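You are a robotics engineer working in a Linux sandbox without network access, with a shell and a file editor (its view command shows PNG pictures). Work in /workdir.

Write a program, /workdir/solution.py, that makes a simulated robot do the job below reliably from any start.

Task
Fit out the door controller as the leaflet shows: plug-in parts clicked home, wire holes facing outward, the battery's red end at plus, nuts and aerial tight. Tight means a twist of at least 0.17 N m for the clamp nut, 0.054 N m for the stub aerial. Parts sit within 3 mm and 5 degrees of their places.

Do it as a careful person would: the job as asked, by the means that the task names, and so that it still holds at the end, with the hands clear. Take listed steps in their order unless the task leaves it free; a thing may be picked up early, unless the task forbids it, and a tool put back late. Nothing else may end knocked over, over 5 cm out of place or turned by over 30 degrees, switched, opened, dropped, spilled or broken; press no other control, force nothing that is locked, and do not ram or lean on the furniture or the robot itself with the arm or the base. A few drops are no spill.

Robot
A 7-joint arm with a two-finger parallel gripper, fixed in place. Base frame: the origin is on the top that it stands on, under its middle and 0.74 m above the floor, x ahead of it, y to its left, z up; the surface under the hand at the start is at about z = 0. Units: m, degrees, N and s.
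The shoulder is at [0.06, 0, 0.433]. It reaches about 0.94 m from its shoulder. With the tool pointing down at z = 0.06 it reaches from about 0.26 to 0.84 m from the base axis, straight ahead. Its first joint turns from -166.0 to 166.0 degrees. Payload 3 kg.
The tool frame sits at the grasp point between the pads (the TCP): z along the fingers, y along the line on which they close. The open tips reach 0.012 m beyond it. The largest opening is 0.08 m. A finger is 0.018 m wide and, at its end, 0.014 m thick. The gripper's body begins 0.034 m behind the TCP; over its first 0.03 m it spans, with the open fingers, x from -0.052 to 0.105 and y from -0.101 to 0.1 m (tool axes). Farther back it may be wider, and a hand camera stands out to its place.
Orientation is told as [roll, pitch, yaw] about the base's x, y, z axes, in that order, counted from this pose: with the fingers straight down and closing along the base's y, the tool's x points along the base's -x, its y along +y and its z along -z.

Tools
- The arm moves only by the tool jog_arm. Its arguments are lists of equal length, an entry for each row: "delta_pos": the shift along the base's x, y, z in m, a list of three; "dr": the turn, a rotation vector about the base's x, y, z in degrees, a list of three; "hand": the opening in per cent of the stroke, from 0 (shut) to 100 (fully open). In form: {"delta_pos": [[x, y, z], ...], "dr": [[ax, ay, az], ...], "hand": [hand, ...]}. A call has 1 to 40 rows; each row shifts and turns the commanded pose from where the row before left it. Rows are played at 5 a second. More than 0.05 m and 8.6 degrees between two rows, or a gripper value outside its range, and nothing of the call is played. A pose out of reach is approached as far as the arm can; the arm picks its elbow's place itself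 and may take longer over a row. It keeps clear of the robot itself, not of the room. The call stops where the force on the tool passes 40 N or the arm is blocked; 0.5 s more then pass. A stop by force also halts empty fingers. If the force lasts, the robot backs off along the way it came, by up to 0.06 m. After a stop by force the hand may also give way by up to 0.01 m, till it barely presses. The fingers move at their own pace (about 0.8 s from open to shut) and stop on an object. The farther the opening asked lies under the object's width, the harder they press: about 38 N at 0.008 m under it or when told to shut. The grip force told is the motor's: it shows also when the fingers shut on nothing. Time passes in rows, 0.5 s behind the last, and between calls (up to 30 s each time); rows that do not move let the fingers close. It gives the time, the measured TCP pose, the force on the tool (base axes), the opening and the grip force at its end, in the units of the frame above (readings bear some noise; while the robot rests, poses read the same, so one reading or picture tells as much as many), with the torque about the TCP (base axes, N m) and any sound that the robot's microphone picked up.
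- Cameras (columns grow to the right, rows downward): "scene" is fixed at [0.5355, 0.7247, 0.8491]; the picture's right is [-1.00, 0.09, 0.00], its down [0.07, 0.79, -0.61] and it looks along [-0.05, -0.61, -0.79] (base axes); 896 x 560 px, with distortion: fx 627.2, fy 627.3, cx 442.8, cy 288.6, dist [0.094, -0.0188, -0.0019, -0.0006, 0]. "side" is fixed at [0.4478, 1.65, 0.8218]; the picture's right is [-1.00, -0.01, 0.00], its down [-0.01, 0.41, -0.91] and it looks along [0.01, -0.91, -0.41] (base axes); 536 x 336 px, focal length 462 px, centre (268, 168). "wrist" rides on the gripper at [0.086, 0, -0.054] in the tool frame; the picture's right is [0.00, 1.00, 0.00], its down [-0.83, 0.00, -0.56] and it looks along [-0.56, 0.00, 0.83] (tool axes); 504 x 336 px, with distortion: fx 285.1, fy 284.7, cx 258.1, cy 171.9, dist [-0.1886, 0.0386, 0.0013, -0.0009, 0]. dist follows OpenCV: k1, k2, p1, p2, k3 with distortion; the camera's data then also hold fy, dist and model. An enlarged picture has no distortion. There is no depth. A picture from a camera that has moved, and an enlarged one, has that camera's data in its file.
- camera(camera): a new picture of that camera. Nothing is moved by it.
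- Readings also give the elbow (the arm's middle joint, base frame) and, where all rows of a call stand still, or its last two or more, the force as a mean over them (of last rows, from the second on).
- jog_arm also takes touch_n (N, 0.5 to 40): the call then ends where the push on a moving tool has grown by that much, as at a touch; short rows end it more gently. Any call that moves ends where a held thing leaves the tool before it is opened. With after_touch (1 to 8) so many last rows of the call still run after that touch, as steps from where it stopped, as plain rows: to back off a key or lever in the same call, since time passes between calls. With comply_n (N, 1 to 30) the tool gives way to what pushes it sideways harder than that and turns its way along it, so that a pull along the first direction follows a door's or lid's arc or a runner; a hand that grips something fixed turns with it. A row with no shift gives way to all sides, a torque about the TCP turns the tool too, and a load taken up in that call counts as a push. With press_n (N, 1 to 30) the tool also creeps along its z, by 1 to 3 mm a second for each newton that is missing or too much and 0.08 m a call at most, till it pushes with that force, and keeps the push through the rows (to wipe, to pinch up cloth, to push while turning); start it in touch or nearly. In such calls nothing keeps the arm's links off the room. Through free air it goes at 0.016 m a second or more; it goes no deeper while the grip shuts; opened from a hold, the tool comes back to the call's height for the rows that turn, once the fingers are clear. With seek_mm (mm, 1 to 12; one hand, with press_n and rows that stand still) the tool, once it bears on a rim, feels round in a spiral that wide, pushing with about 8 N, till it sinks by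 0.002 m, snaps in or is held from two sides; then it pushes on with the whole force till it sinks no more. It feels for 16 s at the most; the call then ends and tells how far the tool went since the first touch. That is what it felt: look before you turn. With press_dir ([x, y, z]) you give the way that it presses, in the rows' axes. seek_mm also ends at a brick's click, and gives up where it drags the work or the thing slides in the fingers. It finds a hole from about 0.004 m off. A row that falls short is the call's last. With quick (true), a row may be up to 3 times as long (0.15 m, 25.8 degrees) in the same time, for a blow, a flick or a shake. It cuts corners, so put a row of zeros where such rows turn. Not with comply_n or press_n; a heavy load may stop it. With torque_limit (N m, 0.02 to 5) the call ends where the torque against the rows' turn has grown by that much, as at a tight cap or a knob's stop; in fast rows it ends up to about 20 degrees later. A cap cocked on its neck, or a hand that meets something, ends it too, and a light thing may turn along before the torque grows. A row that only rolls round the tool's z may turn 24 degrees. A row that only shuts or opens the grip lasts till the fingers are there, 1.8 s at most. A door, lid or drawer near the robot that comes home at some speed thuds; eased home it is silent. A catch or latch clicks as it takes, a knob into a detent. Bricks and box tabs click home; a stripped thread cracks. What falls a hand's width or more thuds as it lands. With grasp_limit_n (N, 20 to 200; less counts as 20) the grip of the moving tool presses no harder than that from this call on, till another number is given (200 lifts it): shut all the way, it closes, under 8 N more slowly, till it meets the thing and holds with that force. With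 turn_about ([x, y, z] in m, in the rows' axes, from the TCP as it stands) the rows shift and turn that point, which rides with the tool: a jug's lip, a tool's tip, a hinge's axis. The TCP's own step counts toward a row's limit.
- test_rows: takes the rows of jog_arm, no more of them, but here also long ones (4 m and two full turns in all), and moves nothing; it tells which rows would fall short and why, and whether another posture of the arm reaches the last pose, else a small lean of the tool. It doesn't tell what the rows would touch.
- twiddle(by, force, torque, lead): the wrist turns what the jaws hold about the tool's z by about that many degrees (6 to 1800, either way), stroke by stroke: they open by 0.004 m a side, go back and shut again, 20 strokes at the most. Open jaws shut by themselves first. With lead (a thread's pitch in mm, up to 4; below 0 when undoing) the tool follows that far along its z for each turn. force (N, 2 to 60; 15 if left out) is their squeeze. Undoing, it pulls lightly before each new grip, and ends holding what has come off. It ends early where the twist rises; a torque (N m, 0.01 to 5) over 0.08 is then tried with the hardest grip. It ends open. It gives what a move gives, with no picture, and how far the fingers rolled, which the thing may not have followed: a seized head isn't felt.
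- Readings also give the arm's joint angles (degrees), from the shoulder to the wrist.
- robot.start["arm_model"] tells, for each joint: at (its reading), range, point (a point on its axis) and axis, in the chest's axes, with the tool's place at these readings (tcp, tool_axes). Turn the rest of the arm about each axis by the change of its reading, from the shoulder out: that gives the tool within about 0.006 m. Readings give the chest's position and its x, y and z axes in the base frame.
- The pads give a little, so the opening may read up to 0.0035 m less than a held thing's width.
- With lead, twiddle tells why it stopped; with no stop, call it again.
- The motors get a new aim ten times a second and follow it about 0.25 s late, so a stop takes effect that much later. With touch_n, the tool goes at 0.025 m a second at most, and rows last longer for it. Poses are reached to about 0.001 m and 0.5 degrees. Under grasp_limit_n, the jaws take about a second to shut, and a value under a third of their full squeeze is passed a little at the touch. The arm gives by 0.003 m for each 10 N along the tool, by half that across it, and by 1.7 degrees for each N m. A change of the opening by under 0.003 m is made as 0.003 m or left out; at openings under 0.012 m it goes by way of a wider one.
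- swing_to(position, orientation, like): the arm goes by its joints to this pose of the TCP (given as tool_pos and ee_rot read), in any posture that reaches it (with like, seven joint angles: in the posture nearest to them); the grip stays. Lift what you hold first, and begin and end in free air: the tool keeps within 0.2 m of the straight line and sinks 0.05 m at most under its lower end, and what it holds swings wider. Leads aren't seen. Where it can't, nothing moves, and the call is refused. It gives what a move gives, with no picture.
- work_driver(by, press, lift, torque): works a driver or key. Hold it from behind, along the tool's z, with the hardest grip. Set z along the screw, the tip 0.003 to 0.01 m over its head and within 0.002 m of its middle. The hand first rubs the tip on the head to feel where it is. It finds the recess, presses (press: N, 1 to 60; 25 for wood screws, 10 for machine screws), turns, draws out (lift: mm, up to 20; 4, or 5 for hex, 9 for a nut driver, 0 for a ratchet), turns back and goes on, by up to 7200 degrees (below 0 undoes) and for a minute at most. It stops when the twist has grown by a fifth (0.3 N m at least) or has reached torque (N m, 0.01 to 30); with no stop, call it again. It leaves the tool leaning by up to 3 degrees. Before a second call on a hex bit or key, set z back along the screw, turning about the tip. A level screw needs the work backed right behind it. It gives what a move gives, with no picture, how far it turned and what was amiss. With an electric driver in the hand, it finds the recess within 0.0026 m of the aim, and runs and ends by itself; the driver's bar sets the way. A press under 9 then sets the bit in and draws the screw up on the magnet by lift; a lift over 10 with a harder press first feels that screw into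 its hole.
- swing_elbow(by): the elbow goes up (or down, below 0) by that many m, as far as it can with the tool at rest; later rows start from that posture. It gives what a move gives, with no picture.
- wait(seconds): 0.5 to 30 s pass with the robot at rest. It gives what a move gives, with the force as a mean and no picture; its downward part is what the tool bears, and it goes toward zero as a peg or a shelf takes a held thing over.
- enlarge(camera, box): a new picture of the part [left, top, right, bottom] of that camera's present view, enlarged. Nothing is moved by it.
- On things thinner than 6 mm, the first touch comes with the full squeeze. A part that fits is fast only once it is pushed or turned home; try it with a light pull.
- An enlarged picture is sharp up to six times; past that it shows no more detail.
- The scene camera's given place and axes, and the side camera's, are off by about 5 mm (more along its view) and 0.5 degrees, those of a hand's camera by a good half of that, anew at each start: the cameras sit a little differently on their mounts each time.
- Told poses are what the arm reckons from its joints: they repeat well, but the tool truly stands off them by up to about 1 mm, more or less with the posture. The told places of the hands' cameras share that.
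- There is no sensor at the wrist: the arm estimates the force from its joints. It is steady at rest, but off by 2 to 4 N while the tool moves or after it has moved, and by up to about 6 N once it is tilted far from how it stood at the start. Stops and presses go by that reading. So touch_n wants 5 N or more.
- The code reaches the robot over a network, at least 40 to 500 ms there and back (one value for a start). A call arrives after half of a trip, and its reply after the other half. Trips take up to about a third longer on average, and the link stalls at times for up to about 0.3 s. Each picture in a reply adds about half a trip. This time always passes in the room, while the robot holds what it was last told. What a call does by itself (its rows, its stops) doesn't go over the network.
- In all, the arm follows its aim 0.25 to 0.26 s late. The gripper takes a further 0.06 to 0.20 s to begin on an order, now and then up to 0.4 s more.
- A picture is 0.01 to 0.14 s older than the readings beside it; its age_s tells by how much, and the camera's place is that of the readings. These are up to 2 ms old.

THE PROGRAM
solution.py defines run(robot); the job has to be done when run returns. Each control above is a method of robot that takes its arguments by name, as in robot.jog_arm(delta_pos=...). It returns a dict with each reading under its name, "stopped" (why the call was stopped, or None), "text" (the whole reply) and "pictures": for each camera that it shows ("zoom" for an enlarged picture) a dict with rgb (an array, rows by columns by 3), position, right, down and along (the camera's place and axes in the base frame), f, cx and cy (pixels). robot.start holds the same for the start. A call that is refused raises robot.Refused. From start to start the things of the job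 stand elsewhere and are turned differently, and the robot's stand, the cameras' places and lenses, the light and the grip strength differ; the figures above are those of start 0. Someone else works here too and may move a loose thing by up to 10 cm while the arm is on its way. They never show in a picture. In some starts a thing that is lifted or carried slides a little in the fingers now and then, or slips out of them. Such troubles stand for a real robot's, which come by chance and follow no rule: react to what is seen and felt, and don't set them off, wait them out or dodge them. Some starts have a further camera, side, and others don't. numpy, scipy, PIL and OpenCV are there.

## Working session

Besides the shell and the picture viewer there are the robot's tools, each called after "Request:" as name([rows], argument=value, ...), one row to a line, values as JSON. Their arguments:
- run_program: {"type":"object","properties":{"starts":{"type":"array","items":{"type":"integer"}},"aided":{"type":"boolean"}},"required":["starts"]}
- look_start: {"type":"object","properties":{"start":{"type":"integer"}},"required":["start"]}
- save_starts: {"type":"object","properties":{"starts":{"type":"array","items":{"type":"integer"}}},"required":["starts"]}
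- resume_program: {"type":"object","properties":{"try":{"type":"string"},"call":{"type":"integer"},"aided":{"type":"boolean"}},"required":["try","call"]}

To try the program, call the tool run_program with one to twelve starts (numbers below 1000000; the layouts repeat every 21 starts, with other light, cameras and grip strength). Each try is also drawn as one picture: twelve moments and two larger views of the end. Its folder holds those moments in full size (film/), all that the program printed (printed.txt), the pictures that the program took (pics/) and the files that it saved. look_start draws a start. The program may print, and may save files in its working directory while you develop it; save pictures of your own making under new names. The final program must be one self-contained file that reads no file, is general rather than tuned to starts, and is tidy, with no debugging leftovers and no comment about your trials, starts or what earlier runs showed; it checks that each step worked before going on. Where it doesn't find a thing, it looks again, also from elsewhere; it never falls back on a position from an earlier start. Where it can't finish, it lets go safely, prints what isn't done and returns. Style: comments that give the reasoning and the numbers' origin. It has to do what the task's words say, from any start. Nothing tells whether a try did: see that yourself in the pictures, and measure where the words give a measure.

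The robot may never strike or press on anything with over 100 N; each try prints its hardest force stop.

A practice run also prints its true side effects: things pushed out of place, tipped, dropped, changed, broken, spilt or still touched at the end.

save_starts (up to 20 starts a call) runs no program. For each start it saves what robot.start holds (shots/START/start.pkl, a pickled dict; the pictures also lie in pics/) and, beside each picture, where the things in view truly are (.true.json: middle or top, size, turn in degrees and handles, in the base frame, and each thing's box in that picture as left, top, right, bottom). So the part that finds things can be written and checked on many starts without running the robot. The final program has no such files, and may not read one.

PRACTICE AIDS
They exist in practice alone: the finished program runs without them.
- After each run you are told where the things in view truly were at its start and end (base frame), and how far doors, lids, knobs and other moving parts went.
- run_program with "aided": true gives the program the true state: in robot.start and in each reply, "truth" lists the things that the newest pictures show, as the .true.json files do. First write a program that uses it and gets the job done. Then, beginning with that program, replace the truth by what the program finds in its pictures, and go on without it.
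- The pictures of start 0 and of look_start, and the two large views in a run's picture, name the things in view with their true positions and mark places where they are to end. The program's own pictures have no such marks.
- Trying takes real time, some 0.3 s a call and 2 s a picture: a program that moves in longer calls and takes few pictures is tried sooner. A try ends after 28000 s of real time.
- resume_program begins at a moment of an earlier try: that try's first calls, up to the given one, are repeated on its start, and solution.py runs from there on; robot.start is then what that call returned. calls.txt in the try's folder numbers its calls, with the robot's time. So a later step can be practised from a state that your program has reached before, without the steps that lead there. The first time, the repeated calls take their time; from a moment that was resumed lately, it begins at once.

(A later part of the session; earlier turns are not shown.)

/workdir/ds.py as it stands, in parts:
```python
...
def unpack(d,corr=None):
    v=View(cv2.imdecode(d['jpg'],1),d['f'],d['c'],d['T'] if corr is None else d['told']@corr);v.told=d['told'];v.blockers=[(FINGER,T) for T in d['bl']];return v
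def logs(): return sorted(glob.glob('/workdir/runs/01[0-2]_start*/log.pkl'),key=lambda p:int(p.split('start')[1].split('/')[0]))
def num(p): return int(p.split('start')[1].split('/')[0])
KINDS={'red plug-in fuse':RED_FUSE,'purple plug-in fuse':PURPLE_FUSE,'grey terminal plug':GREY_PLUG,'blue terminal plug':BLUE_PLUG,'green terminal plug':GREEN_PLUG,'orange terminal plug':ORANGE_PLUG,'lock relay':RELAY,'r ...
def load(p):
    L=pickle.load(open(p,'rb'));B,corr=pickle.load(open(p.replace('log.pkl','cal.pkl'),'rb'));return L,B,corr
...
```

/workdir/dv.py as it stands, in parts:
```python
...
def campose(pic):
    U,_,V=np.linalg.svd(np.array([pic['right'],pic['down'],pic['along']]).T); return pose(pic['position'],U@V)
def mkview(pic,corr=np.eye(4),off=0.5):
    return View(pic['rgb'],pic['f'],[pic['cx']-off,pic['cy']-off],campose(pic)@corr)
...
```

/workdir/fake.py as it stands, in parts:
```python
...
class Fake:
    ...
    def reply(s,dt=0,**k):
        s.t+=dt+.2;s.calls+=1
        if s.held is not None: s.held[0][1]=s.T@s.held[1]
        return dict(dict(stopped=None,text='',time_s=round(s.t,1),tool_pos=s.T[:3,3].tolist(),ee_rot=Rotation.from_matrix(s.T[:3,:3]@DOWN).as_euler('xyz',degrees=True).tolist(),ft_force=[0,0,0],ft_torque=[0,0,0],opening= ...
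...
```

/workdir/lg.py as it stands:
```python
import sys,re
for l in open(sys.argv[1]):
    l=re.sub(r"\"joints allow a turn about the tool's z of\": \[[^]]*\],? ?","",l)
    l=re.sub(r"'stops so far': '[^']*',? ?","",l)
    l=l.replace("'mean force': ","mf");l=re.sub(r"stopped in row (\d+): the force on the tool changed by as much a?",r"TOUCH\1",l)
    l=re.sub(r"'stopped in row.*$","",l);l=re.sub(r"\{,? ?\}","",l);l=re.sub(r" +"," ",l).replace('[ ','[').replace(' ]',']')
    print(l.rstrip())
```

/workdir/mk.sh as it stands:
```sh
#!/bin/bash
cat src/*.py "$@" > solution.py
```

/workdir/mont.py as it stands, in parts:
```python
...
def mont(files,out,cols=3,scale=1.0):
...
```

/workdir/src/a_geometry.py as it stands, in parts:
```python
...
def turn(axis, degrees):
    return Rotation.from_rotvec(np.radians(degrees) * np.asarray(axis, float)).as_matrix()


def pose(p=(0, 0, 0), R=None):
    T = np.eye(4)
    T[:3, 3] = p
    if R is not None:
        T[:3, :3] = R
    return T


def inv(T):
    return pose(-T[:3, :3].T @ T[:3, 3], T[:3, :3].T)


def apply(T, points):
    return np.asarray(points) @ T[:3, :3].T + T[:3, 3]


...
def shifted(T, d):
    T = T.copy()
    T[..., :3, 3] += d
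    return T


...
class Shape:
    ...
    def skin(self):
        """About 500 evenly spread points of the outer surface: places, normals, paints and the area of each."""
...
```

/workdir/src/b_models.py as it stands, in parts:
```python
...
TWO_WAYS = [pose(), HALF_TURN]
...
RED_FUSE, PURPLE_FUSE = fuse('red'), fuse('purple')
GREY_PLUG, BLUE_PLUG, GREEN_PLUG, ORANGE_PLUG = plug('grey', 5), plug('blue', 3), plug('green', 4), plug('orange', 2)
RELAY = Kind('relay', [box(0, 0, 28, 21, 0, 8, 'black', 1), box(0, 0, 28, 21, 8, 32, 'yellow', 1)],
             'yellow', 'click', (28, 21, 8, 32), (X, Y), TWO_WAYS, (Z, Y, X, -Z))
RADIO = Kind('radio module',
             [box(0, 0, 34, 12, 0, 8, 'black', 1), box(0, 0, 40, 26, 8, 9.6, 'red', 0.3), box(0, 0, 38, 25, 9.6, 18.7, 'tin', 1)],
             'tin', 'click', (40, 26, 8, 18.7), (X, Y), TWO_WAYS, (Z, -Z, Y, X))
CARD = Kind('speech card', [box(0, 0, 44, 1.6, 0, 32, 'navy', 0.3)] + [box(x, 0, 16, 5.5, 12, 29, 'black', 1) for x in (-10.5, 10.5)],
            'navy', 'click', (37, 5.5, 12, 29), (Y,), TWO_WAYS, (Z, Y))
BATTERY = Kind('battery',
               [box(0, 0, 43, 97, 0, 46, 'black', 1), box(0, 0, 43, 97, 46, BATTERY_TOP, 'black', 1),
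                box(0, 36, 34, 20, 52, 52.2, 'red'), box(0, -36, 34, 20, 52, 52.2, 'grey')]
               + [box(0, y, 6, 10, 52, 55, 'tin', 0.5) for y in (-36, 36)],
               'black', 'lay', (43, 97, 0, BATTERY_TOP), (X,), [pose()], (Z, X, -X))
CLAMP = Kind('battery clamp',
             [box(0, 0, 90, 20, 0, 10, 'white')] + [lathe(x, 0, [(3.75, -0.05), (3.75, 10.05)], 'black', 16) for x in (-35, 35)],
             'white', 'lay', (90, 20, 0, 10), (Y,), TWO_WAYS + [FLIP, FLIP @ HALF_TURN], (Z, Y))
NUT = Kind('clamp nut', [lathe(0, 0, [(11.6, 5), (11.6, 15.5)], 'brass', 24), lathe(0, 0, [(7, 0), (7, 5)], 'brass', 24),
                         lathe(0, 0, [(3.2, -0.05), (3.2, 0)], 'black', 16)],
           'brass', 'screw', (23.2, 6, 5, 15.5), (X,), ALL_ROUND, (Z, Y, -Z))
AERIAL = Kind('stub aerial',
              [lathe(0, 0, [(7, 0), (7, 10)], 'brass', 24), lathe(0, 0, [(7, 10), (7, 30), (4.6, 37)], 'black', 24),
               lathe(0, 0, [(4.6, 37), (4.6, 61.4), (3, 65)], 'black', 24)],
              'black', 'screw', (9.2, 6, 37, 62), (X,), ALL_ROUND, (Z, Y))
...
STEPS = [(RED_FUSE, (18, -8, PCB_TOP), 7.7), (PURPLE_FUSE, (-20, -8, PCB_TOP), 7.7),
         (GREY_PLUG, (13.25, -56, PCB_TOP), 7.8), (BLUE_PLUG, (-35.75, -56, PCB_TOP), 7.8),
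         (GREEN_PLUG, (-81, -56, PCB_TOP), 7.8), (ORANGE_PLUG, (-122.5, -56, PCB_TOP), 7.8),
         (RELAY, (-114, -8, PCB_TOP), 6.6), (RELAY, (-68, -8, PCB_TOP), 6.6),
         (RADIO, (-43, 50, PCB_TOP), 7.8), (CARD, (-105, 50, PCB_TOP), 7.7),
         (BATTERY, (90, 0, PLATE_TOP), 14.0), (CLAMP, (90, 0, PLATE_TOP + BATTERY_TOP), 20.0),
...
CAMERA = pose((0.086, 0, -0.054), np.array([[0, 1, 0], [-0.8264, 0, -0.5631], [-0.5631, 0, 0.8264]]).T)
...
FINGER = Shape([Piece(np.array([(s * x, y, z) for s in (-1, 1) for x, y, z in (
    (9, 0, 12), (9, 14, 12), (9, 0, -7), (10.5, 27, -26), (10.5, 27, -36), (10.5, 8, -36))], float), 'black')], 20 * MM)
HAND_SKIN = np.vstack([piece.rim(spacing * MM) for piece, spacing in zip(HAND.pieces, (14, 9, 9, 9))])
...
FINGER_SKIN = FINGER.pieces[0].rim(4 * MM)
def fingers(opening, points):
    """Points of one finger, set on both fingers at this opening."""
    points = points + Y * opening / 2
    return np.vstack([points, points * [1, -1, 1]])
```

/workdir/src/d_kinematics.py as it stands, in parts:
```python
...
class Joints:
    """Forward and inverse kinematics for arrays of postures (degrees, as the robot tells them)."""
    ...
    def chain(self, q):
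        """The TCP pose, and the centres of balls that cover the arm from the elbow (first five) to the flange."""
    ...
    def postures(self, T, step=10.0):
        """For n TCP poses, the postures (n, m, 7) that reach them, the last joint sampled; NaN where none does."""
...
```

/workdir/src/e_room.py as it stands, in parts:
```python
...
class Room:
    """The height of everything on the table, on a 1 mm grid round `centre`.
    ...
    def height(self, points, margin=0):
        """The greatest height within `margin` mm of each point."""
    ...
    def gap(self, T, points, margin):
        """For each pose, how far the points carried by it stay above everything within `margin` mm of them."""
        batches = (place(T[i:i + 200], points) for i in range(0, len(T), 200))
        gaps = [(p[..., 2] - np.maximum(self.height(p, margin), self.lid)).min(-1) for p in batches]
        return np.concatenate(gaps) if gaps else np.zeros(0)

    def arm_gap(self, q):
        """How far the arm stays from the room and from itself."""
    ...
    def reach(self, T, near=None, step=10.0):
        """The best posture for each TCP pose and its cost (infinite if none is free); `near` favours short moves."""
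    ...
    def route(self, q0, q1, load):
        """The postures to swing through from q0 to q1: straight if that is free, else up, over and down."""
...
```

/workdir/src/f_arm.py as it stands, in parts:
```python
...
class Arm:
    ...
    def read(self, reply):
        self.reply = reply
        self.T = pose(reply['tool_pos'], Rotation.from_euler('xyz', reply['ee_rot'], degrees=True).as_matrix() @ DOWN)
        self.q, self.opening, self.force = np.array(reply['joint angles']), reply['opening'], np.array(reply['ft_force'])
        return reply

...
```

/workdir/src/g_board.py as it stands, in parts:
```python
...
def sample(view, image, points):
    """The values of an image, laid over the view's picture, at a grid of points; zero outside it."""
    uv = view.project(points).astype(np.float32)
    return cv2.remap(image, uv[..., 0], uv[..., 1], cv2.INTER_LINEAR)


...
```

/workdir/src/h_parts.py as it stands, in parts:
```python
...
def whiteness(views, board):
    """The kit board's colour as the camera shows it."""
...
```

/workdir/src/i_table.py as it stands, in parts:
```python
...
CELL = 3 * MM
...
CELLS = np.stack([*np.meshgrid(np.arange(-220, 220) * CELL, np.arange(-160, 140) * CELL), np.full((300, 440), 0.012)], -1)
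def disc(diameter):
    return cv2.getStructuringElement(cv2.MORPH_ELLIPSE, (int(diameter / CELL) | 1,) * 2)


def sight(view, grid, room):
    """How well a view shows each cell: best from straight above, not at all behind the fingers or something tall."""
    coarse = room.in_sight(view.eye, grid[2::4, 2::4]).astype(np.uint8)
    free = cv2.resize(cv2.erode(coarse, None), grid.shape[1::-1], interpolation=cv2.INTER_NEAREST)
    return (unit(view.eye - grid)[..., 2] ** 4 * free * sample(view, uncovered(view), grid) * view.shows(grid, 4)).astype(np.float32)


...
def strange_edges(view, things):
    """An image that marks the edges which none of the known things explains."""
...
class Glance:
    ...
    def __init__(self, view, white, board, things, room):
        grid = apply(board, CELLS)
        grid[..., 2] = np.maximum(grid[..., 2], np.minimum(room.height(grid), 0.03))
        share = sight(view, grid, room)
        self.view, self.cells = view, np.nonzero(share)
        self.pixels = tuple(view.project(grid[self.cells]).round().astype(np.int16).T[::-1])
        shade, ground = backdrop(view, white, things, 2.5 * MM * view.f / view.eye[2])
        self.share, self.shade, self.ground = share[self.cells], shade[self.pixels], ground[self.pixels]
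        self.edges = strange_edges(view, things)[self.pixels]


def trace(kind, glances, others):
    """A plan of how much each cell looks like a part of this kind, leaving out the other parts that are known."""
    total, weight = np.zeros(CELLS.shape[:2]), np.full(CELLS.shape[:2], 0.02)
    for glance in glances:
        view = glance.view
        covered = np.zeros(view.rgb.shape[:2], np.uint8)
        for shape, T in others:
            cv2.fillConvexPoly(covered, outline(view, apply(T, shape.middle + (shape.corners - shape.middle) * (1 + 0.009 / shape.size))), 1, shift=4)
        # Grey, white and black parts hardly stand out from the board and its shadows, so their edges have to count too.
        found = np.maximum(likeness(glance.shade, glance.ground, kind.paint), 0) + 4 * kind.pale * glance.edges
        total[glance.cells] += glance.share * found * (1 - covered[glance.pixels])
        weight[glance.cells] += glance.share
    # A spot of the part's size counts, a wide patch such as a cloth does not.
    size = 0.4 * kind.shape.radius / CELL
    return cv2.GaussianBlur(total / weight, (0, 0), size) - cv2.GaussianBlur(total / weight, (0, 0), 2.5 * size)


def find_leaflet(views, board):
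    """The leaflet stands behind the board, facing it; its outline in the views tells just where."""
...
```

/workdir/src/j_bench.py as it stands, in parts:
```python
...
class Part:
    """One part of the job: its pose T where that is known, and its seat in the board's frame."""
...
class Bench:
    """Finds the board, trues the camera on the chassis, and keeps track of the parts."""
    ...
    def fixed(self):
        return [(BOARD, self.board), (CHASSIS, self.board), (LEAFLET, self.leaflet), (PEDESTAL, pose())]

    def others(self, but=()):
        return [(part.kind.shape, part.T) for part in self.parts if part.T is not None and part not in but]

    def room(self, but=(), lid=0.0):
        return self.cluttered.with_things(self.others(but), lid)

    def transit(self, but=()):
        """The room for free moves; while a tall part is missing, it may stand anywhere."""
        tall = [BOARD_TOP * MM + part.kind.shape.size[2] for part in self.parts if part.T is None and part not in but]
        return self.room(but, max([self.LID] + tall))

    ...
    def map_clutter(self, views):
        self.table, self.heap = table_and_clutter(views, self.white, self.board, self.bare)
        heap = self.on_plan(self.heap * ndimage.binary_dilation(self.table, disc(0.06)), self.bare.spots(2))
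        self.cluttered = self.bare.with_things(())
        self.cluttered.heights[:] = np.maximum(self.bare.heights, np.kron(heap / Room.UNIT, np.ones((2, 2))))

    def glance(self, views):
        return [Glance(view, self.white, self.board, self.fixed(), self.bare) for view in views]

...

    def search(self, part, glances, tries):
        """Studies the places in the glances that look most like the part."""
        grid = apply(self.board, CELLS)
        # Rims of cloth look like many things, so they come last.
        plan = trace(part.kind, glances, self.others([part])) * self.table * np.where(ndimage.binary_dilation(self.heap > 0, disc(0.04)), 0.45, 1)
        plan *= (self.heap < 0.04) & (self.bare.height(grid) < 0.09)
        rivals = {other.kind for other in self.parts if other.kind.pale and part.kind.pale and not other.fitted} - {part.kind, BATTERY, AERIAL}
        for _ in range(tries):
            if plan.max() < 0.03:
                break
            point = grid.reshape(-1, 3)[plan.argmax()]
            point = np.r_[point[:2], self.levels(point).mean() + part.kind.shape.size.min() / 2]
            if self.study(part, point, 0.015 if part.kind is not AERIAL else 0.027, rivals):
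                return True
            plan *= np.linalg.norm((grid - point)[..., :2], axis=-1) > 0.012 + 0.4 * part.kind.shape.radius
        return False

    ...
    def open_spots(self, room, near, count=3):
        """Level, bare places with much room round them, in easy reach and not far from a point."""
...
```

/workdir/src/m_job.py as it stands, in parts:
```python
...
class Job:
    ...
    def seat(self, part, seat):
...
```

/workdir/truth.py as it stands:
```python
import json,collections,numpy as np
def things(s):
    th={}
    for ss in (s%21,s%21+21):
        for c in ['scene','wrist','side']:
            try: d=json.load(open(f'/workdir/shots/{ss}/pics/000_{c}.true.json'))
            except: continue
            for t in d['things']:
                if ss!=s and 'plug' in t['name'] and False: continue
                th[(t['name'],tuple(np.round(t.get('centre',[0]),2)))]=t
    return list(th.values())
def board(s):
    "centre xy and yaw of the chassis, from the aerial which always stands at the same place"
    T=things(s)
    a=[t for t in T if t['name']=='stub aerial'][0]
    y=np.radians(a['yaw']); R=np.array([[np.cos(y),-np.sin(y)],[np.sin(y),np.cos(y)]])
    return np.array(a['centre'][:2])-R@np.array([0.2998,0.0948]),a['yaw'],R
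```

View /workdir/v/m1.png

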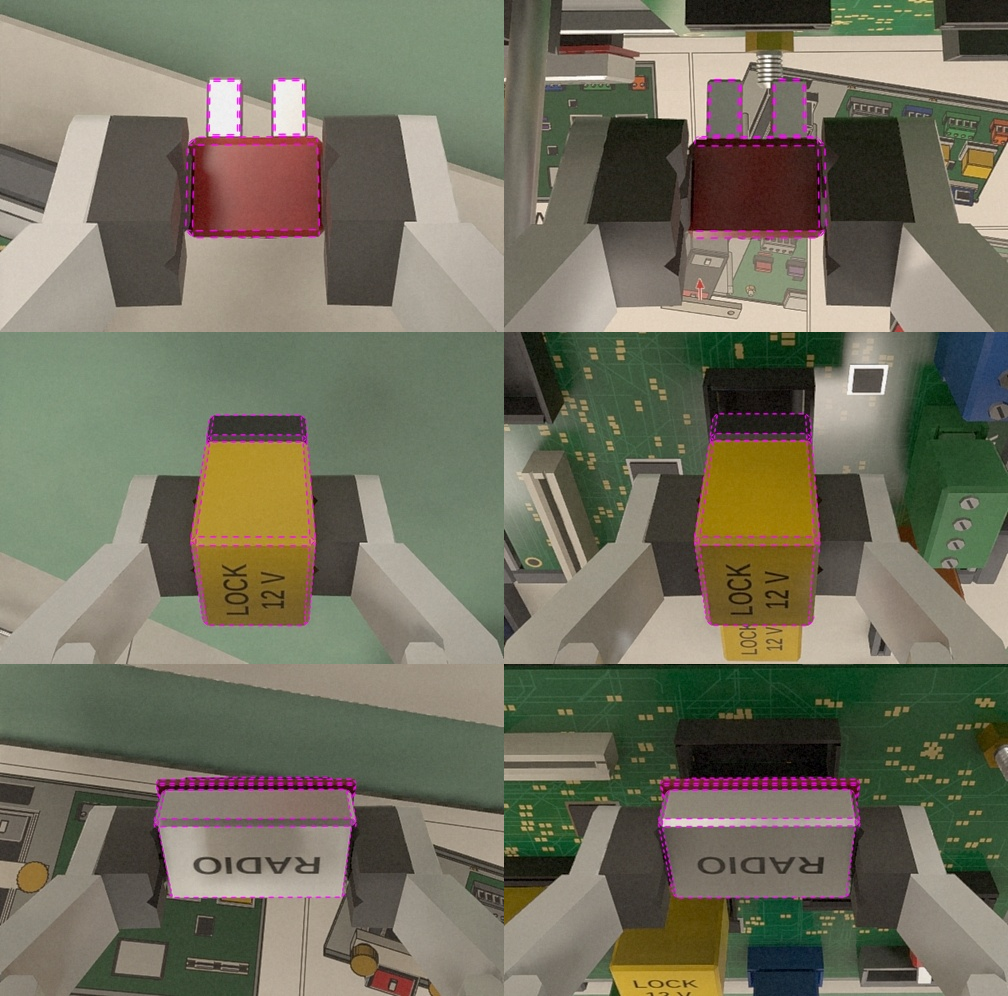

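View /workdir/v/m2.png

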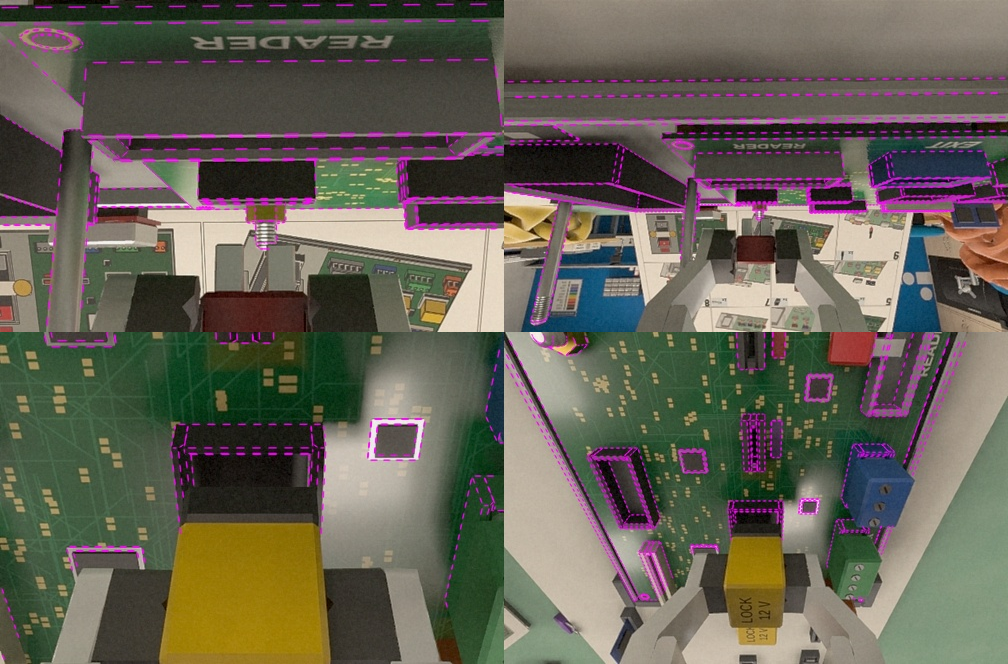

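```bash
cd /workdir
cat runs/011_start12/pics/013_zoom.json; cat ds.py; cat t13.py; cat src/g_board.py | sed -n 1,200p
```

```text
{"position": [0.4475, 0.1137, 0.42], "right": [0.4976, 0.8674, -0.0001], "down": [0.8674, -0.4976, -0.0033], "along": [-0.0029, 0.0016, -1.0], "f": 220.1, "cx": 257.6, "cy": 171.1, "age_s": 0.048}from dv import *
from truth import board as tboard, things as tthings
def unpack(d,corr=None):
    v=View(cv2.imdecode(d['jpg'],1),d['f'],d['c'],d['T'] if corr is None else d['told']@corr);v.told=d['told'];v.blockers=[(FINGER,T) for T in d['bl']];return v
def logs(): return sorted(glob.glob('/workdir/runs/01[0-2]_start*/log.pkl'),key=lambda p:int(p.split('start')[1].split('/')[0]))
def num(p): return int(p.split('start')[1].split('/')[0])
KINDS={'red plug-in fuse':RED_FUSE,'purple plug-in fuse':PURPLE_FUSE,'grey terminal plug':GREY_PLUG,'blue terminal plug':BLUE_PLUG,'green terminal plug':GREEN_PLUG,'orange terminal plug':ORANGE_PLUG,'lock relay':RELAY,'radio module':RADIO,'speech card':CARD,'standby battery':BATTERY,'battery clamp':CLAMP,'clamp nut':NUT,'stub aerial':AERIAL}
def load(p):
    L=pickle.load(open(p,'rb'));B,corr=pickle.load(open(p.replace('log.pkl','cal.pkl'),'rb'));return L,B,corr
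def sq(im,n=160): return cv2.resize(im,(n,n),interpolation=cv2.INTER_AREA) if im.size else np.zeros((n,n,3),np.uint8)
from ds import *
import sys
J=Joints(pickle.load(open('shots/0/start.pkl','rb')));ims=[]
for p in logs():
    if num(p) not in map(int,sys.argv[1:]): continue
    L,B,corr=load(p);V=[unpack(d,corr) for d in L['survey']];W=[unpack(d,corr) for d in L['first'][:3]];white=whiteness(V,B);t0=time.time()
    U=find_leaflet(W,B);lf=[t for t in L['things'] if 'leaflet' in t['name']][0];Ut=pose([*lf['centre'][:2],0],turn(Z,lf['yaw']))@pose([0,-.0965,0])
    things=[(BOARD,B),(CHASSIS,B),(LEAFLET,U),(PEDESTAL,pose())];room=Room(J,B[:3,3],things);t1=time.time()
    table,heap=table_and_clutter(W+V,white,B,room);t2=time.time()
    kinds=list(KINDS.values());P=traces(kinds,V,white,B,things,room);t3=time.time()
    print(num(p),(difference(U,Ut)*[1e3,1e3,1e3,57,57,57]).round(1)[[0,1,5]],round(t1-t0,1),round(t2-t1,1),round(t3-t2,1))
    G=apply(B,CELLS);ok=table&(heap<.03)&(room.height(G)<.09)
    for kind in kinds:
        m=P[kind]*ok;pk=np.argwhere((m==ndimage.maximum_filter(m,9))&(m>.01));pk=pk[np.argsort(-m[tuple(pk.T)])]
        out=[]
        for t in L['parts']:
            if KINDS[t['name']] is kind:
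                d=np.linalg.norm(G[tuple(pk.T)][:,:2]-t['centre'][:2],axis=1)*1e3;r=np.flatnonzero(d<max(25,kind.shape.radius*1e3))
                out.append(f'#{r[0]} {d[r[0]]:.0f}mm {m[tuple(pk[r[0]])]:.2f}' if len(r) else 'MISS')
        print('  ',kind.name,out,m[tuple(pk[:4].T)].round(2))
    im=np.dstack([P[GREY_PLUG]*900,P[CLAMP]*900+table*40,heap*1500]).clip(0,255).astype(np.uint8)[::-1];ims.append(im)
mont(ims,'v/m1.png',3)


# ---------------------------------------------------------------- finding the board and truing the camera

def outline(view, points):
    """The filled outline of a convex body in a picture, ready for cv2 with four bits after the point."""
    return cv2.convexHull((view.project(points).clip(-3000, 3000) * 16).astype(np.int32))


def uncovered(view):
    """The pixels that the fingers leave free."""
    free = np.ones(view.rgb.shape[:2], np.uint8)
    for shape, T in view.blockers:
        cv2.fillConvexPoly(free, outline(view, apply(T, shape.middle + 1.08 * (shape.corners - shape.middle))), 0, shift=4)
    return free


def sample(view, image, points):
    """The values of an image, laid over the view's picture, at a grid of points; zero outside it."""
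    uv = view.project(points).astype(np.float32)
    return cv2.remap(image, uv[..., 0], uv[..., 1], cv2.INTER_LINEAR)


def tones(rgb):
    """Brightness and greenness, as logarithms so that light and colour cast only add a constant."""
    r, g, b = np.moveaxis(np.log(np.asarray(rgb, np.float32) + 0.03), -1, 0)
    return np.stack([(r + g + b) / 3, 3 * (g - (r + b) / 2)], -1)


def match_board(views, guess, cell, half_size, search, turns):
    """The board's pose whose plan, drawn from above, best matches the views. Gives it and the correlation."""
    half = (np.array(half_size) / cell).astype(int)
    plan = np.empty((*(8 * half[::-1]), 3), np.float32)
    plan[:] = COLOURS['mat']
    for piece in sorted(BOARD.pieces + CHASSIS.pieces, key=lambda p: p.high[2]):
        corners = cv2.convexHull(((piece.corners[:, :2] / cell + half) * 4 * 16 - 8).astype(np.int32))
        cv2.fillConvexPoly(plan, corners, COLOURS[piece.paint], shift=4)
    plan = tones(cv2.resize(plan, tuple(2 * half), interpolation=cv2.INTER_AREA))
    n = int(search / cell) + half.max()
    grid = np.stack([*np.meshgrid(*[(np.arange(-n, n) + 0.5) * cell] * 2), np.full((2 * n, 2 * n), 0.016)], -1)
    grid, total, weight = apply(guess, grid), 0, 1e-9
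    for view in views:
        steepness = unit(view.eye - grid)[..., 2:].astype(np.float32)
        share = steepness ** 8 * sample(view, uncovered(view), grid)[..., None]
        smooth = cv2.GaussianBlur(view.rgb, (0, 0), max(0.4 * cell * view.f / view.eye[2], 0.5))
        total, weight = total + share * sample(view, smooth, grid) / 255, weight + share
    top, found = tones(total / weight + 0.4 * (weight < 1e-8)), []
    for angle in turns:
        turned = cv2.warpAffine(top, cv2.getRotationMatrix2D((n - 0.5, n - 0.5), float(angle), 1), (2 * n, 2 * n), borderMode=cv2.BORDER_REPLICATE)
        _, score, _, corner = cv2.minMaxLoc(cv2.matchTemplate(turned, plan, cv2.TM_CCOEFF_NORMED))
        found.append((score, angle, *((corner + half - n) * cell)))
    score, angle, x, y = max(found)
    return guess @ pose(R=turn(Z, angle)) @ pose((x, y, 0)), score


def level(T):
    """The nearest pose with z straight up."""
    return pose(T[:3, 3], turn(Z, np.degrees(np.arctan2(T[1, 0] - T[0, 1], T[0, 0] + T[1, 1]))))


def calibrate(T, stations, correction):
    """Fits the chassis' pose and the wrist camera's true place on its mount together.

    Each station is a list of views from one pose of the camera; the stations differ in tilt and roll.
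    """
    # The camera is told to be off by some 3 mm and 0.3 degrees; the chassis lies level.
    known = np.r_[np.full(3, 1 / 0.004), np.full(3, 1 / 0.006), 0, 0, 0, 1 / 0.001, 1 / 0.001, 0] ** 2
    # The arm's told pose is good to about 0.4 mm and 0.06 degrees only, however well a picture fits.
    wobble = np.diag(np.repeat([0.0004, 0.001], 3) ** 2)
    for sigmas in ((5, 4, 3, 3, 2, 2, 2, 1.4, 1.4, 1, 1, 0.7), (2, 1.4, 1, 1, 0.7, 0.7, 0.5, 0.5), (0.7, 0.5, 0.5, 0.4, 0.3, 0.3, 0.25)):
        terms = []
        for views in stations:
            told = views[0].told
            for view in views:
                view.T = view.told @ correction
            seen, info = refine(CHASSIS, T, views, sigmas, (T, belief(15, 1.0, 5.0)))
            # Moving the camera is, to the picture, moving the chassis the other way.
            G = np.hstack([-np.kron(np.eye(2), told[:3, :3]), np.eye(6)])
            G[:3, 3:6] = np.cross(T[:3, 3] - views[0].eye, told[:3, :3].T).T
            terms.append((G, np.linalg.solve(np.eye(6) + info @ wobble, info), difference(seen, T)))
        trust = np.ones(len(stations))
        for _ in range(6):
            A = np.diag(known) + sum(w * G.T @ W @ G for w, (G, W, _) in zip(trust, terms))
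            b = sum(w * G.T @ W @ d for w, (G, W, d) in zip(trust, terms))
            step = np.linalg.solve(A, b - known * np.r_[difference(correction, pose()), difference(T, level(T))])
            # A station whose fit went astray loses its say.
            trust = np.array([1 / (1 + (d - G @ step) @ W @ (d - G @ step) / 20) for G, W, d in terms])
        correction, T = nudged(correction, step[:6]), nudged(T, step[6:])
    return level(T), correction


def agreement(shape, T, view, sigma, blockers=()):
    """The length of the shape's edges in sight, and how much of it the picture shows within sigma (mm)."""
    index = shape.visible(T, view, blockers)
    if len(index) < 4:
        return np.zeros(2)
    found, offset, _, length = match(shape, T, view, index, sigma * MM)
    return np.array([length.sum(), (np.minimum(found / 0.6, length) * np.exp(-0.5 * (offset / (1.5 * sigma * MM)) ** 2)).sum()])


def find_board(arm):
    """Looks round from high up, then at the chassis. Gives the board's pose to a few mm, and the views."""
    # The leaflet, 0.27 m high, is the tallest thing on the table; till it is found it may be anywhere.
    room = Room(arm.joints, (0.35, 0), [(PEDESTAL, pose())], lid=0.27)
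    arm.asked = STROKE
    arm.slide(shifted(arm.T, Z * max(0.4 - arm.T[2, 3], 0)), 0.2)
    wide = []
    for bearings, reach in (((0, -55, 55), 0.42), ((25, -25, -80, 80), 0.52)):
        for bearing in bearings:
            T = pose(arm.joints.shoulder * [1, 1, 0], turn(Z, bearing)) @ pose((reach, 0, 0.47), turn(Y, 20) @ DOWN)
            arm.travel(room, T, room.reach(T[None], arm.q)[0][0])
            wide.append(arm.enlarge(np.zeros(2), arm.frame))
        board, _ = match_board(wide, pose((0.35, 0, 0)), 6 * MM, (0.42, 0.18), 0.5, range(0, 360, 3))
        middle = apply(board, [0, 0, 0.02])
        if arm.look_at(room, middle, 0.4, steepest=20) or arm.look_at(room, middle, 0.4):
            board, score = match_board([arm.photo(middle, 0.13)], board, 1.5 * MM, (0.15, 0.09), 0.04, np.arange(-5, 5.1, 0.5))
            # The chassis' plan correlates by about 0.8 with its picture, and by far less with anything else.
            if score > 0.55:
                return board, wide + [arm.enlarge(np.zeros(2), arm.frame)]
    raise Trouble('the chassis is not to be seen')
```

```bash
cd /workdir; cat >> ds.py <<'E'
import json,zlib
def state(path): return pickle.loads(zlib.decompress(open(path,'rb').read()))
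def runview(d,n,corr,opening=.08):
    j=json.load(open(f'{d}/pics/{n:03d}_zoom.json'));j['rgb']=cv2.imread(f'{d}/pics/{n:03d}_zoom.png')[:,:,::-1].copy();v=mkview(j,corr);v.told=campose(j)
    H=v.told@inv(CAMERA);v.blockers=[(FINGER,H@s@pose(Y*opening/2)) for s in TWO_WAYS];return v
def runviews(d,a,b,corr): return [runview(d,n,corr) for n in range(a,b+1) if os.path.exists(f'{d}/pics/{n:03d}_zoom.json')]
class _A: pass
def mkbench(S,n=0):
    b=Bench.__new__(Bench);b.arm=_A();b.arm.joints=Joints(pickle.load(open('/workdir/shots/0/start.pkl','rb')));b.arm.correction=S['corr']
    b.board,b.leaflet,b.white,b.table,b.heap=S['board'],S['leaflet'],S['white'],S['table'],S['heap'];b.parts=[Part(*s) for s in STEPS]
    for p,(T,f) in zip(b.parts,S['parts']): p.T,p.fitted=T,f
    b.bare=Room(b.arm.joints,S['centre'],b.fixed());b.cluttered=Room(b.arm.joints,S['centre'],(),S['heights']);return b
E
cat > t15.py <<'E'
from ds import *
ims=[]
for n in (12,0):
    d=f'runs/011_start{n}';S=state(d+'/stock.pkz');b=mkbench(S)
    L=[l.split() for l in open(d+'/out.txt') if ' survey ' in l][0];V=runviews(d,12,int(L[0]),S['corr'])[-36:]
    G=b.glance(V);grid=apply(b.board,CELLS)
    tot,w=0,1e-9
    for v in V:
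        s=sight(v,grid,b.bare)[...,None];tot=tot+s*sample(v,v.rgb,grid);w=w+s
    o=(tot/w).astype(np.uint8)[:,:,::-1].copy();o[cv2.morphologyEx(b.table.astype(np.uint8),cv2.MORPH_GRADIENT,None)>0]=(0,0,255)
    ims+=[o[::-1]]+[cv2.applyColorMap((trace(k,G,b.others())*900).clip(0,255).astype(np.uint8),cv2.COLORMAP_JET)[::-1] for k in (GREY_PLUG,CLAMP)]
mont(ims,'v/m1.png',3)
E
OMP_NUM_THREADS=1 python3 t15.py
```

```text
(no output)
```

View /workdir/v/m1.png

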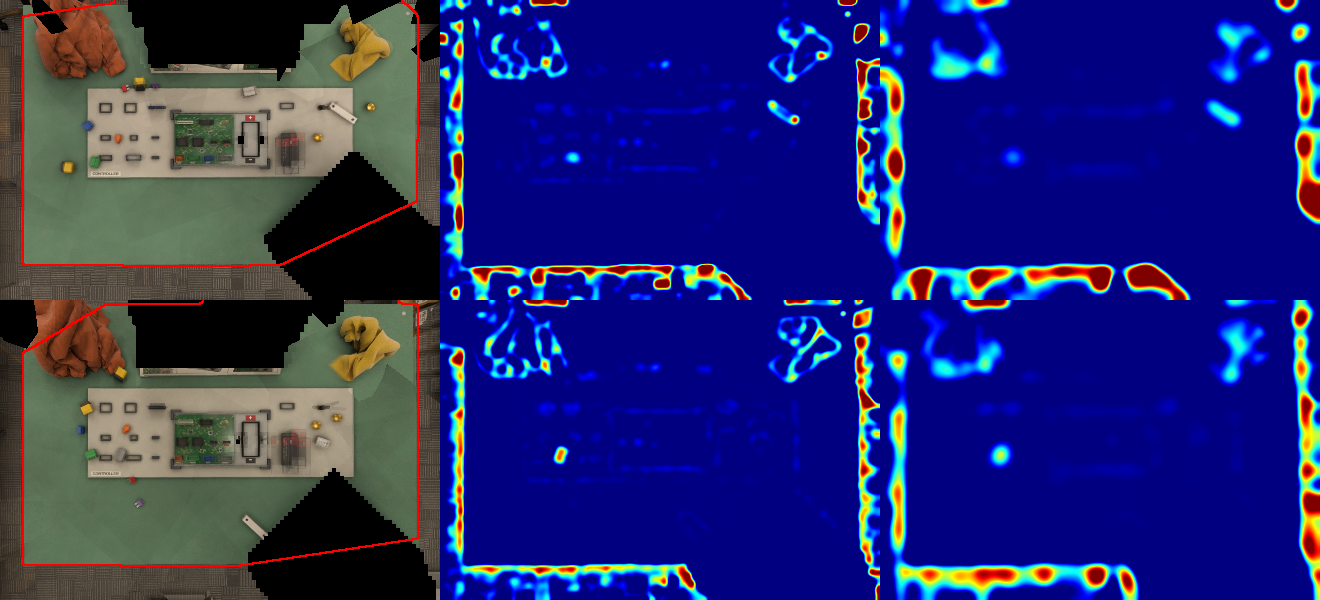

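```bash
cd /workdir; cat truth.py; cat t14.py; python3 -c "
from truth import things
for t in things(12)[:7]: print(t)"; cat fk.py fk.sh
```

```text
import json,collections,numpy as np
def things(s):
    th={}
    for ss in (s%21,s%21+21):
        for c in ['scene','wrist','side']:
            try: d=json.load(open(f'/workdir/shots/{ss}/pics/000_{c}.true.json'))
            except: continue
            for t in d['things']:
                if ss!=s and 'plug' in t['name'] and False: continue
                th[(t['name'],tuple(np.round(t.get('centre',[0]),2)))]=t
    return list(th.values())
def board(s):
    "centre xy and yaw of the chassis, from the aerial which always stands at the same place"
    T=things(s)
    a=[t for t in T if t['name']=='stub aerial'][0]
    y=np.radians(a['yaw']); R=np.array([[np.cos(y),-np.sin(y)],[np.sin(y),np.cos(y)]])
    return np.array(a['centre'][:2])-R@np.array([0.2998,0.0948]),a['yaw'],R
from ds import *
import sys
J=Joints(pickle.load(open('shots/0/start.pkl','rb')))
B=pose();fixed=[(BOARD,B),(CHASSIS,B),(LEAFLET,pose([0,.18,0]))];done=[]
for kind,seat,e in STEPS[:10]:
    room=Room(J,(0,0),fixed+done);w=grasps(kind);S=pose(np.array(seat)*MM);done.append((kind.shape,S))
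    into=np.array([fit(room,w,S@s,False,reach=False) for s in kind.same]).min(0)
    lean=np.round(np.degrees(np.arccos(-w.T[:,2,2].clip(-1,1)))*np.sign(w.T[:,2,0]+1e-9)).astype(int)
    print(kind.name,'vertical',[round(float((into+w.cost)[(lean==0)&(w.width==x)].min()),2) for x in np.unique(w.width)])
    for st in open_stages(kind):
        if abs(st.T[2,2])>.5: continue
        tot=into+w.cost+st.take-.3
        print('    up',st.T[2,:3].round().astype(int),{int(l):round(float(tot[lean==l].min()),2) for l in range(-60,61,5) if np.isfinite(tot[lean==l].min())})
{'name': 'standby battery', 'centre': [0.283, -0.007, 0.036], 'size': [0.043, 0.097, 0.055], 'yaw': -135.0, 'tilt': 0, 'foot_top_z': [0.008, 0.063], 'box': [278, 148, 309, 169]}
{'name': 'battery clamp', 'centre': [0.246, -0.198, 0.013], 'size': [0.09, 0.02, 0.01], 'yaw': 11.0, 'tilt': 0, 'foot_top_z': [0.008, 0.018], 'box': [270, 144, 289, 152]}
{'name': 'orange terminal plug', 'centre': [0.665, 0.332, 0.016], 'size': [0.015, 0.016, 0.024], 'yaw': -50.0, 'tilt': 90, 'foot_top_z': [0.008, 0.023], 'box': [215, 220, 226, 229]}
{'name': 'green terminal plug', 'centre': [0.665, 0.43, 0.018], 'size': [0.03, 0.016, 0.024], 'yaw': 121.0, 'tilt': 96, 'foot_top_z': [0.008, 0.027], 'box': [227, 236, 244, 249]}
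{'name': 'blue terminal plug', 'centre': [0.756, 0.368, 0.016], 'size': [0.022, 0.016, 0.024], 'yaw': -179.0, 'tilt': 90, 'foot_top_z': [0.008, 0.024], 'box': [182, 234, 195, 244]}
{'name': 'grey terminal plug', 'centre': [0.594, 0.34, 0.02], 'size': [0.038, 0.016, 0.024], 'yaw': -135.0, 'tilt': 0, 'foot_top_z': [0.008, 0.032], 'box': [243, 211, 254, 225]}
{'name': 'lock relay', 'centre': [0.713, 0.5, 0.011], 'size': [0.028, 0.021, 0.032], 'yaw': -51.0, 'tilt': 90, 'foot_top_z': [0.0, 0.021], 'box': [216, 255, 235, 273]}
"run solution.py on the fake robot: fk.py start"
from ds import *
from fake import Fake
import sys,runpy
n=int(sys.argv[1]);p=[p for p in logs() if num(p)==n][0];L,B,corr=load(p);R=pickle.load(open(p.replace('log.pkl','fit.pkl'),'rb'));parts=[]
for t,T in zip(L['parts'],R):
    k=KINDS[t['name']];T=T.copy();T[:3,3]+=np.array(t['centre'])-apply(T,k.shape.middle);parts.append((k,grounded(k.shape,T,max(t['foot_top_z'][0],0) if t['tilt']%90==0 else apply(T,k.shape.corners)[:,2].min())))
f=Fake(n,parts);d=f'tmp/fk{n}';os.system(f'rm -rf {d};mkdir -p {d}');os.chdir(d)
runpy.run_path('/workdir/solution.py')['run'](f);print(f.calls,f.pics,round(f.t),f.hits)
#!/bin/bash
cd /workdir; export OMP_NUM_THREADS=1 OPENBLAS_NUM_THREADS=1; ./mk.sh dbg.py $EXTRA
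for n in "$@"; do (timeout 560 python3 fk.py $n 2>&1 | tail -5) & done; wait
```

```bash
cd /workdir; python3 - <<'E'
import re
p='src/i_table.py';s=open(p).read()
s=s.replace('''        self.edges = strange_edges(view, things)[self.pixels]
''','''        # The folds of coloured cloth are edges too, but of no part.
        self.edges = strange_edges(view, things)[self.pixels] * (np.abs(self.shade[:, 1]) < 0.16)
''')
s=s.replace('''def trace(kind, glances, others):
    """A plan of how much each cell looks like a part of this kind, leaving out the other parts that are known."""''','''def trace(kind, glances, others, likely):
    """A plan of how much each cell looks like a part of this kind, leaving out the other parts that are known.

    likely weighs the cells by whether a part can lie there at all.
    """''')
s=s.replace('''    size = 0.4 * kind.shape.radius / CELL
    return cv2.GaussianBlur(total / weight, (0, 0), size) - cv2.GaussianBlur(total / weight, (0, 0), 2.5 * size)''','''    size, mean = 0.4 * kind.shape.radius / CELL, likely * total / weight
    return cv2.GaussianBlur(mean, (0, 0), size) - cv2.GaussianBlur(mean, (0, 0), 2.5 * size)''')
open(p,'w').write(s)
p='src/j_bench.py';s=open(p).read()
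s=s.replace('''        # Rims of cloth look like many things, so they come last.
        plan = trace(part.kind, glances, self.others([part])) * self.table * np.where(ndimage.binary_dilation(self.heap > 0, disc(0.04)), 0.45, 1)
        plan *= (self.heap < 0.04) & (self.bare.height(grid) < 0.09)
''','''        plan = trace(part.kind, glances, self.others([part]), self.likely())
''')
s=s.replace('''    def search(self''','''    def likely(self):
        """Where a part can lie. Past the table's rim the floor shows, and rims of cloth look like many things."""
        possible = ndimage.binary_erosion(self.table, disc(0.04)) & (self.heap < 0.04) & (self.bare.height(apply(self.board, CELLS)) < 0.09)
        return possible * np.where(ndimage.binary_dilation(self.heap > 0, disc(0.03)), 0.5, 1)

    def search(self''')
open(p,'w').write(s)
E
cat > t15.py <<'E'
from ds import *
import sys
def cases():
    for n in (12,0):
        d=f'runs/011_start{n}';S=state(d+'/stock.pkz');b=mkbench(S)
        L=[l.split() for l in open(d+'/out.txt') if ' survey ' in l][0];yield n,b,runviews(d,12,int(L[0]),S['corr'])[-36:]
    for p in logs():
        if '/010' not in p: continue
        L,B,corr=load(p);V=[unpack(d,corr) for d in L['survey']];W=[unpack(d,corr) for d in L['first'][:3]]
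        b=Bench.__new__(Bench);b.arm=_A();b.arm.joints=Joints(pickle.load(open('shots/0/start.pkl','rb')));b.board=B;b.white=whiteness(V,B);b.leaflet=find_leaflet(W+V,B)
        b.bare=Room(b.arm.joints,B[:3,3],b.fixed());b.map_clutter(W+V);b.parts=[];yield num(p),b,V
from ds import _A
order=[BLUE_PLUG, GREEN_PLUG, PURPLE_FUSE, RELAY, ORANGE_PLUG, BATTERY, RED_FUSE, NUT, CARD, CLAMP, RADIO, AERIAL, GREY_PLUG]
for n,b,V in cases():
    G=b.glance(V);grid=apply(b.board,CELLS);TT=[t for t in tthings(n) if t['name'] in KINDS];out=[];known=[]
    for kind in order:
        m=trace(kind,G,known,b.likely());pk=np.argwhere((m==ndimage.maximum_filter(m,9))&(m>.01));pk=pk[np.argsort(-m[tuple(pk.T)])];o=[]
        for t in TT:
            if KINDS[t['name']] is kind:
                d=np.linalg.norm(grid[tuple(pk.T)][:,:2]-t['centre'][:2],axis=1)*1e3;r=np.flatnonzero(d<max(25,kind.shape.radius*1e3))
                o.append(f'#{r[0]}:{m[tuple(pk[r[0]])]:.2f}' if len(r) else 'MISS')
                R=turn(Z,t['yaw'])@turn(X,t['tilt']);known.append((kind.shape,pose(t['centre']-R@kind.shape.middle,R)))
        out.append(kind.name[:2]+kind.name.split()[-1][:2]+' '+','.join(o)+f'/{m[tuple(pk[min(len(o),len(pk)-1)])]:.2f}' if len(pk) else '-')
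    print(n,' | '.join(out))
E
OMP_NUM_THREADS=1 python3 t15.py
```

```text
12 blpl #0:0.56/0.12 | grpl #0:0.54/0.03 | pufu #0:0.47/0.05 | rere #0:0.48,#2:0.37/0.37 | orpl #0:0.54/0.31 | baba #0:0.34/0.16 | refu #0:0.41/0.13 | clnu #0:0.43,#1:0.39/0.27 | spca #1:0.05/0.05 | bacl #1:0.17/0.17 | ramo #0:0.25/0.18 | stae #0:0.24/0.13 | grpl #1:0.12/0.12
0 blpl #0:0.51/0.10 | grpl #0:0.54/0.04 | pufu #0:0.35/0.04 | rere #0:0.55,#3:0.29/0.35 | orpl #0:0.52/0.28 | baba #0:0.30/0.12 | refu #0:0.45/0.13 | clnu #1:0.40,#0:0.44/0.22 | spca #1:0.07/0.07 | bacl #0:0.42/0.27 | ramo #0:0.41/0.29 | stae #0:0.23/0.17 | grpl #1:0.23/0.23
0 blpl #0:0.52/0.09 | grpl #0:0.55/0.06 | pufu #0:0.50/0.06 | rere #0:0.55,#3:0.32/0.38 | orpl #0:0.52/0.31 | baba #0:0.29/0.18 | refu #0:0.47/0.13 | clnu #1:0.45,#0:0.46/0.21 | spca #0:0.12/0.05 | bacl #0:0.42/0.29 | ramo #0:0.39/0.28 | stae #0:0.34/0.20 | grpl #1:0.26/0.26
1 blpl #0:0.57/0.07 | grpl #0:0.43/0.01 | pufu #0:0.43/0.04 | rere #1:0.49,#0:0.50/0.37 | orpl #0:0.42/0.40 | baba #0:0.33/0.18 | refu #0:0.47/0.33 | clnu #1:0.40,#0:0.43/0.24 | spca #0:0.10/0.02 | bacl #1:0.26/0.26 | ramo #0:0.43/0.39 | stae #0:0.33/0.26 | grpl #0:0.40/0.20
2 blpl #0:0.56/0.08 | grpl #0:0.56/0.03 | pufu #0:0.46/0.05 | rere #1:0.46,#0:0.50/0.37 | orpl #0:0.43/0.32 | baba #0:0.26/0.12 | refu #0:0.22/0.13 | clnu #1:0.44,#0:0.44/0.19 | spca #0:0.13/0.04 | bacl #0:0.43/0.32 | ramo #0:0.77/0.30 | stae #0:0.33/0.15 | grpl #1:0.31/0.31
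5 blpl #0:0.56/0.12 | grpl #0:0.52/0.03 | pufu #0:0.50/0.08 | rere #1:0.46,#0:0.49/0.39 | orpl #0:0.51/0.31 | baba #0:0.29/0.15 | refu #0:0.48/0.14 | clnu #0:0.46,#1:0.44/0.28 | spca #0:0.10/0.10 | bacl #2:0.12/0.19 | ramo #2:0.28/0.29 | stae #0:0.32/0.18 | grpl #1:0.29/0.29
8 blpl #0:0.55,#0:0.55/0.07 | grpl #0:0.55/0.03 | pufu #0:0.32/0.05 | rere #1:0.39,#0:0.52/0.33 | orpl #0:0.51/0.32 | baba #0:0.32/0.17 | refu #0:0.32/0.13 | clnu #1:0.41,#0:0.50/0.29 | spca #1:0.09/0.09 | bacl #1:0.46/0.46 | ramo #0:0.80/0.35 | stae #0:0.35/0.15 | grpl #1:0.20/0.20
12 blpl #0:0.56/0.12 | grpl #0:0.56/0.05 | pufu #0:0.45/0.06 | rere #0:0.53,#3:0.33/0.33 | orpl #0:0.52/0.29 | baba #0:0.35/0.27 | refu #0:0.33/0.13 | clnu #0:0.41,#1:0.35/0.24 | spca #0:0.09/0.09 | bacl #1:0.26/0.26 | ramo #0:0.39/0.28 | stae #0:0.31/0.17 | grpl #10:0.08/0.20
```

```bash
cd /workdir; cat > t16.py <<'E'
from ds import *
np.set_printoptions(precision=1,suppress=True,linewidth=200)
S=state('runs/011_start0/stock.pkz');b=mkbench(S);J=b.arm.joints;part=b.parts[1];room=b.room([part]);seat=b.board@part.seat
mv=plan(part,room,b.room(),seat,b.open_spots(room,seat[:3,3]),[],3);T=mv.goal@mv.grasp
load=np.vstack([fingers(.018,FINGER_SKIN[::3]),apply(inv(mv.grasp),part.kind.shape.skin[0][::4])]);tr=b.transit([part])
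for q0 in ([12.9,33.4,20.8,127.5,112.1,29.7,19.0],[47.8,39.1,-13.7,127.2,125.4,46.7,22.4]):
    q0=np.array(q0);q,c=room.reach(T[None],q0,5.);gap=tr.gap(T[None],np.vstack([HAND_SKIN,load]),15)[0];A=shifted(T,Z*max(.04,.024-gap))
    P_=J.postures(A[None],2.)[0];q1=P_[np.nan_to_num(np.abs(P_-q[0]).max(1),nan=np.inf).argmin()]
    way=tr.route(q0,q1,load);print(way)
    for a,e in zip([q0,*way],way):
        s=np.linspace(0,1,11)[:,None];Q=a+s*(e-a);TT,_=J.chain(Q);p=TT[:,:3,3]
        print(' z',p[:,2]*1e3,'\n off',np.linalg.norm(p-p[0]-s*(p[-1]-p[0]),axis=1)*1e3,'\n gap',b.room([part]).gap(TT,np.vstack([HAND_SKIN,load]),15)*1e3,'\n arm',b.room().arm_gap(Q)*1e3,'\n tilt',np.degrees(np.arccos(-TT[:,2,2])))
E
OMP_NUM_THREADS=1 python3 t16.py
```

```text
[[ -28.4   37.5   25.2  130.    13.6   47.5 -151. ]]
 z [134.7 132.5 129.8 126.5 122.8 118.6 113.9 108.9 103.7  98.4  93. ] 
 off [ 0.  14.1 24.7 31.9 35.9 36.6 34.4 29.4 21.8 11.9  0. ] 
 gap [115.5 111.6  84.5  49.3  43.   40.7  39.5  45.5  53.   47.4  45.6] 
 arm [67.2 45.8 29.  21.3 26.  21.4 25.5 40.2 50.4 53.6 59.6] 
 tilt [50.1 50.  49.6 48.9 48.  46.8 45.6 44.2 42.8 41.4 40. ]
[[ -22.8   15.8   20.6  133.9   23.2   64.  -153. ]
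 [ -14.2   34.8   12.5  129.3   24.9   50.1 -159. ]]
 z [ 85.4 100.  116.1 132.9 149.6 165.5 180.1 193.  204.2 214.  223. ] 
 off [ 0.  16.8 31.  41.9 49.  52.  50.6 44.6 34.  19.   0. ] 
 gap [ 69.4  77.1  78.8  70.7  59.1  75.6  94.6 127.2 145.5 156.1 175.6] 
 arm [69.3 49.2 30.8 21.5 25.3 21.5 25.4 40.6 50.5 54.  60.4] 
 tilt [50.2 51.6 53.  54.  54.4 54.  52.7 50.5 47.5 43.9 40. ]
 z [223.  211.1 199.  186.5 173.8 160.8 147.6 134.2 120.6 106.9  93. ] 
 off [0.  2.5 4.4 5.8 6.7 7.  6.7 5.9 4.5 2.5 0. ] 
 gap [175.6 163.7 151.6 139.  126.2 113.2 100.   86.7  73.2  59.5  45.6] 
 arm [60.4 60.7 61.  61.2 61.5 61.8 62.  62.3 62.6 62.9 63.1] 
 tilt [40.  40.2 40.3 40.4 40.4 40.5 40.5 40.4 40.3 40.2 40. ]
```

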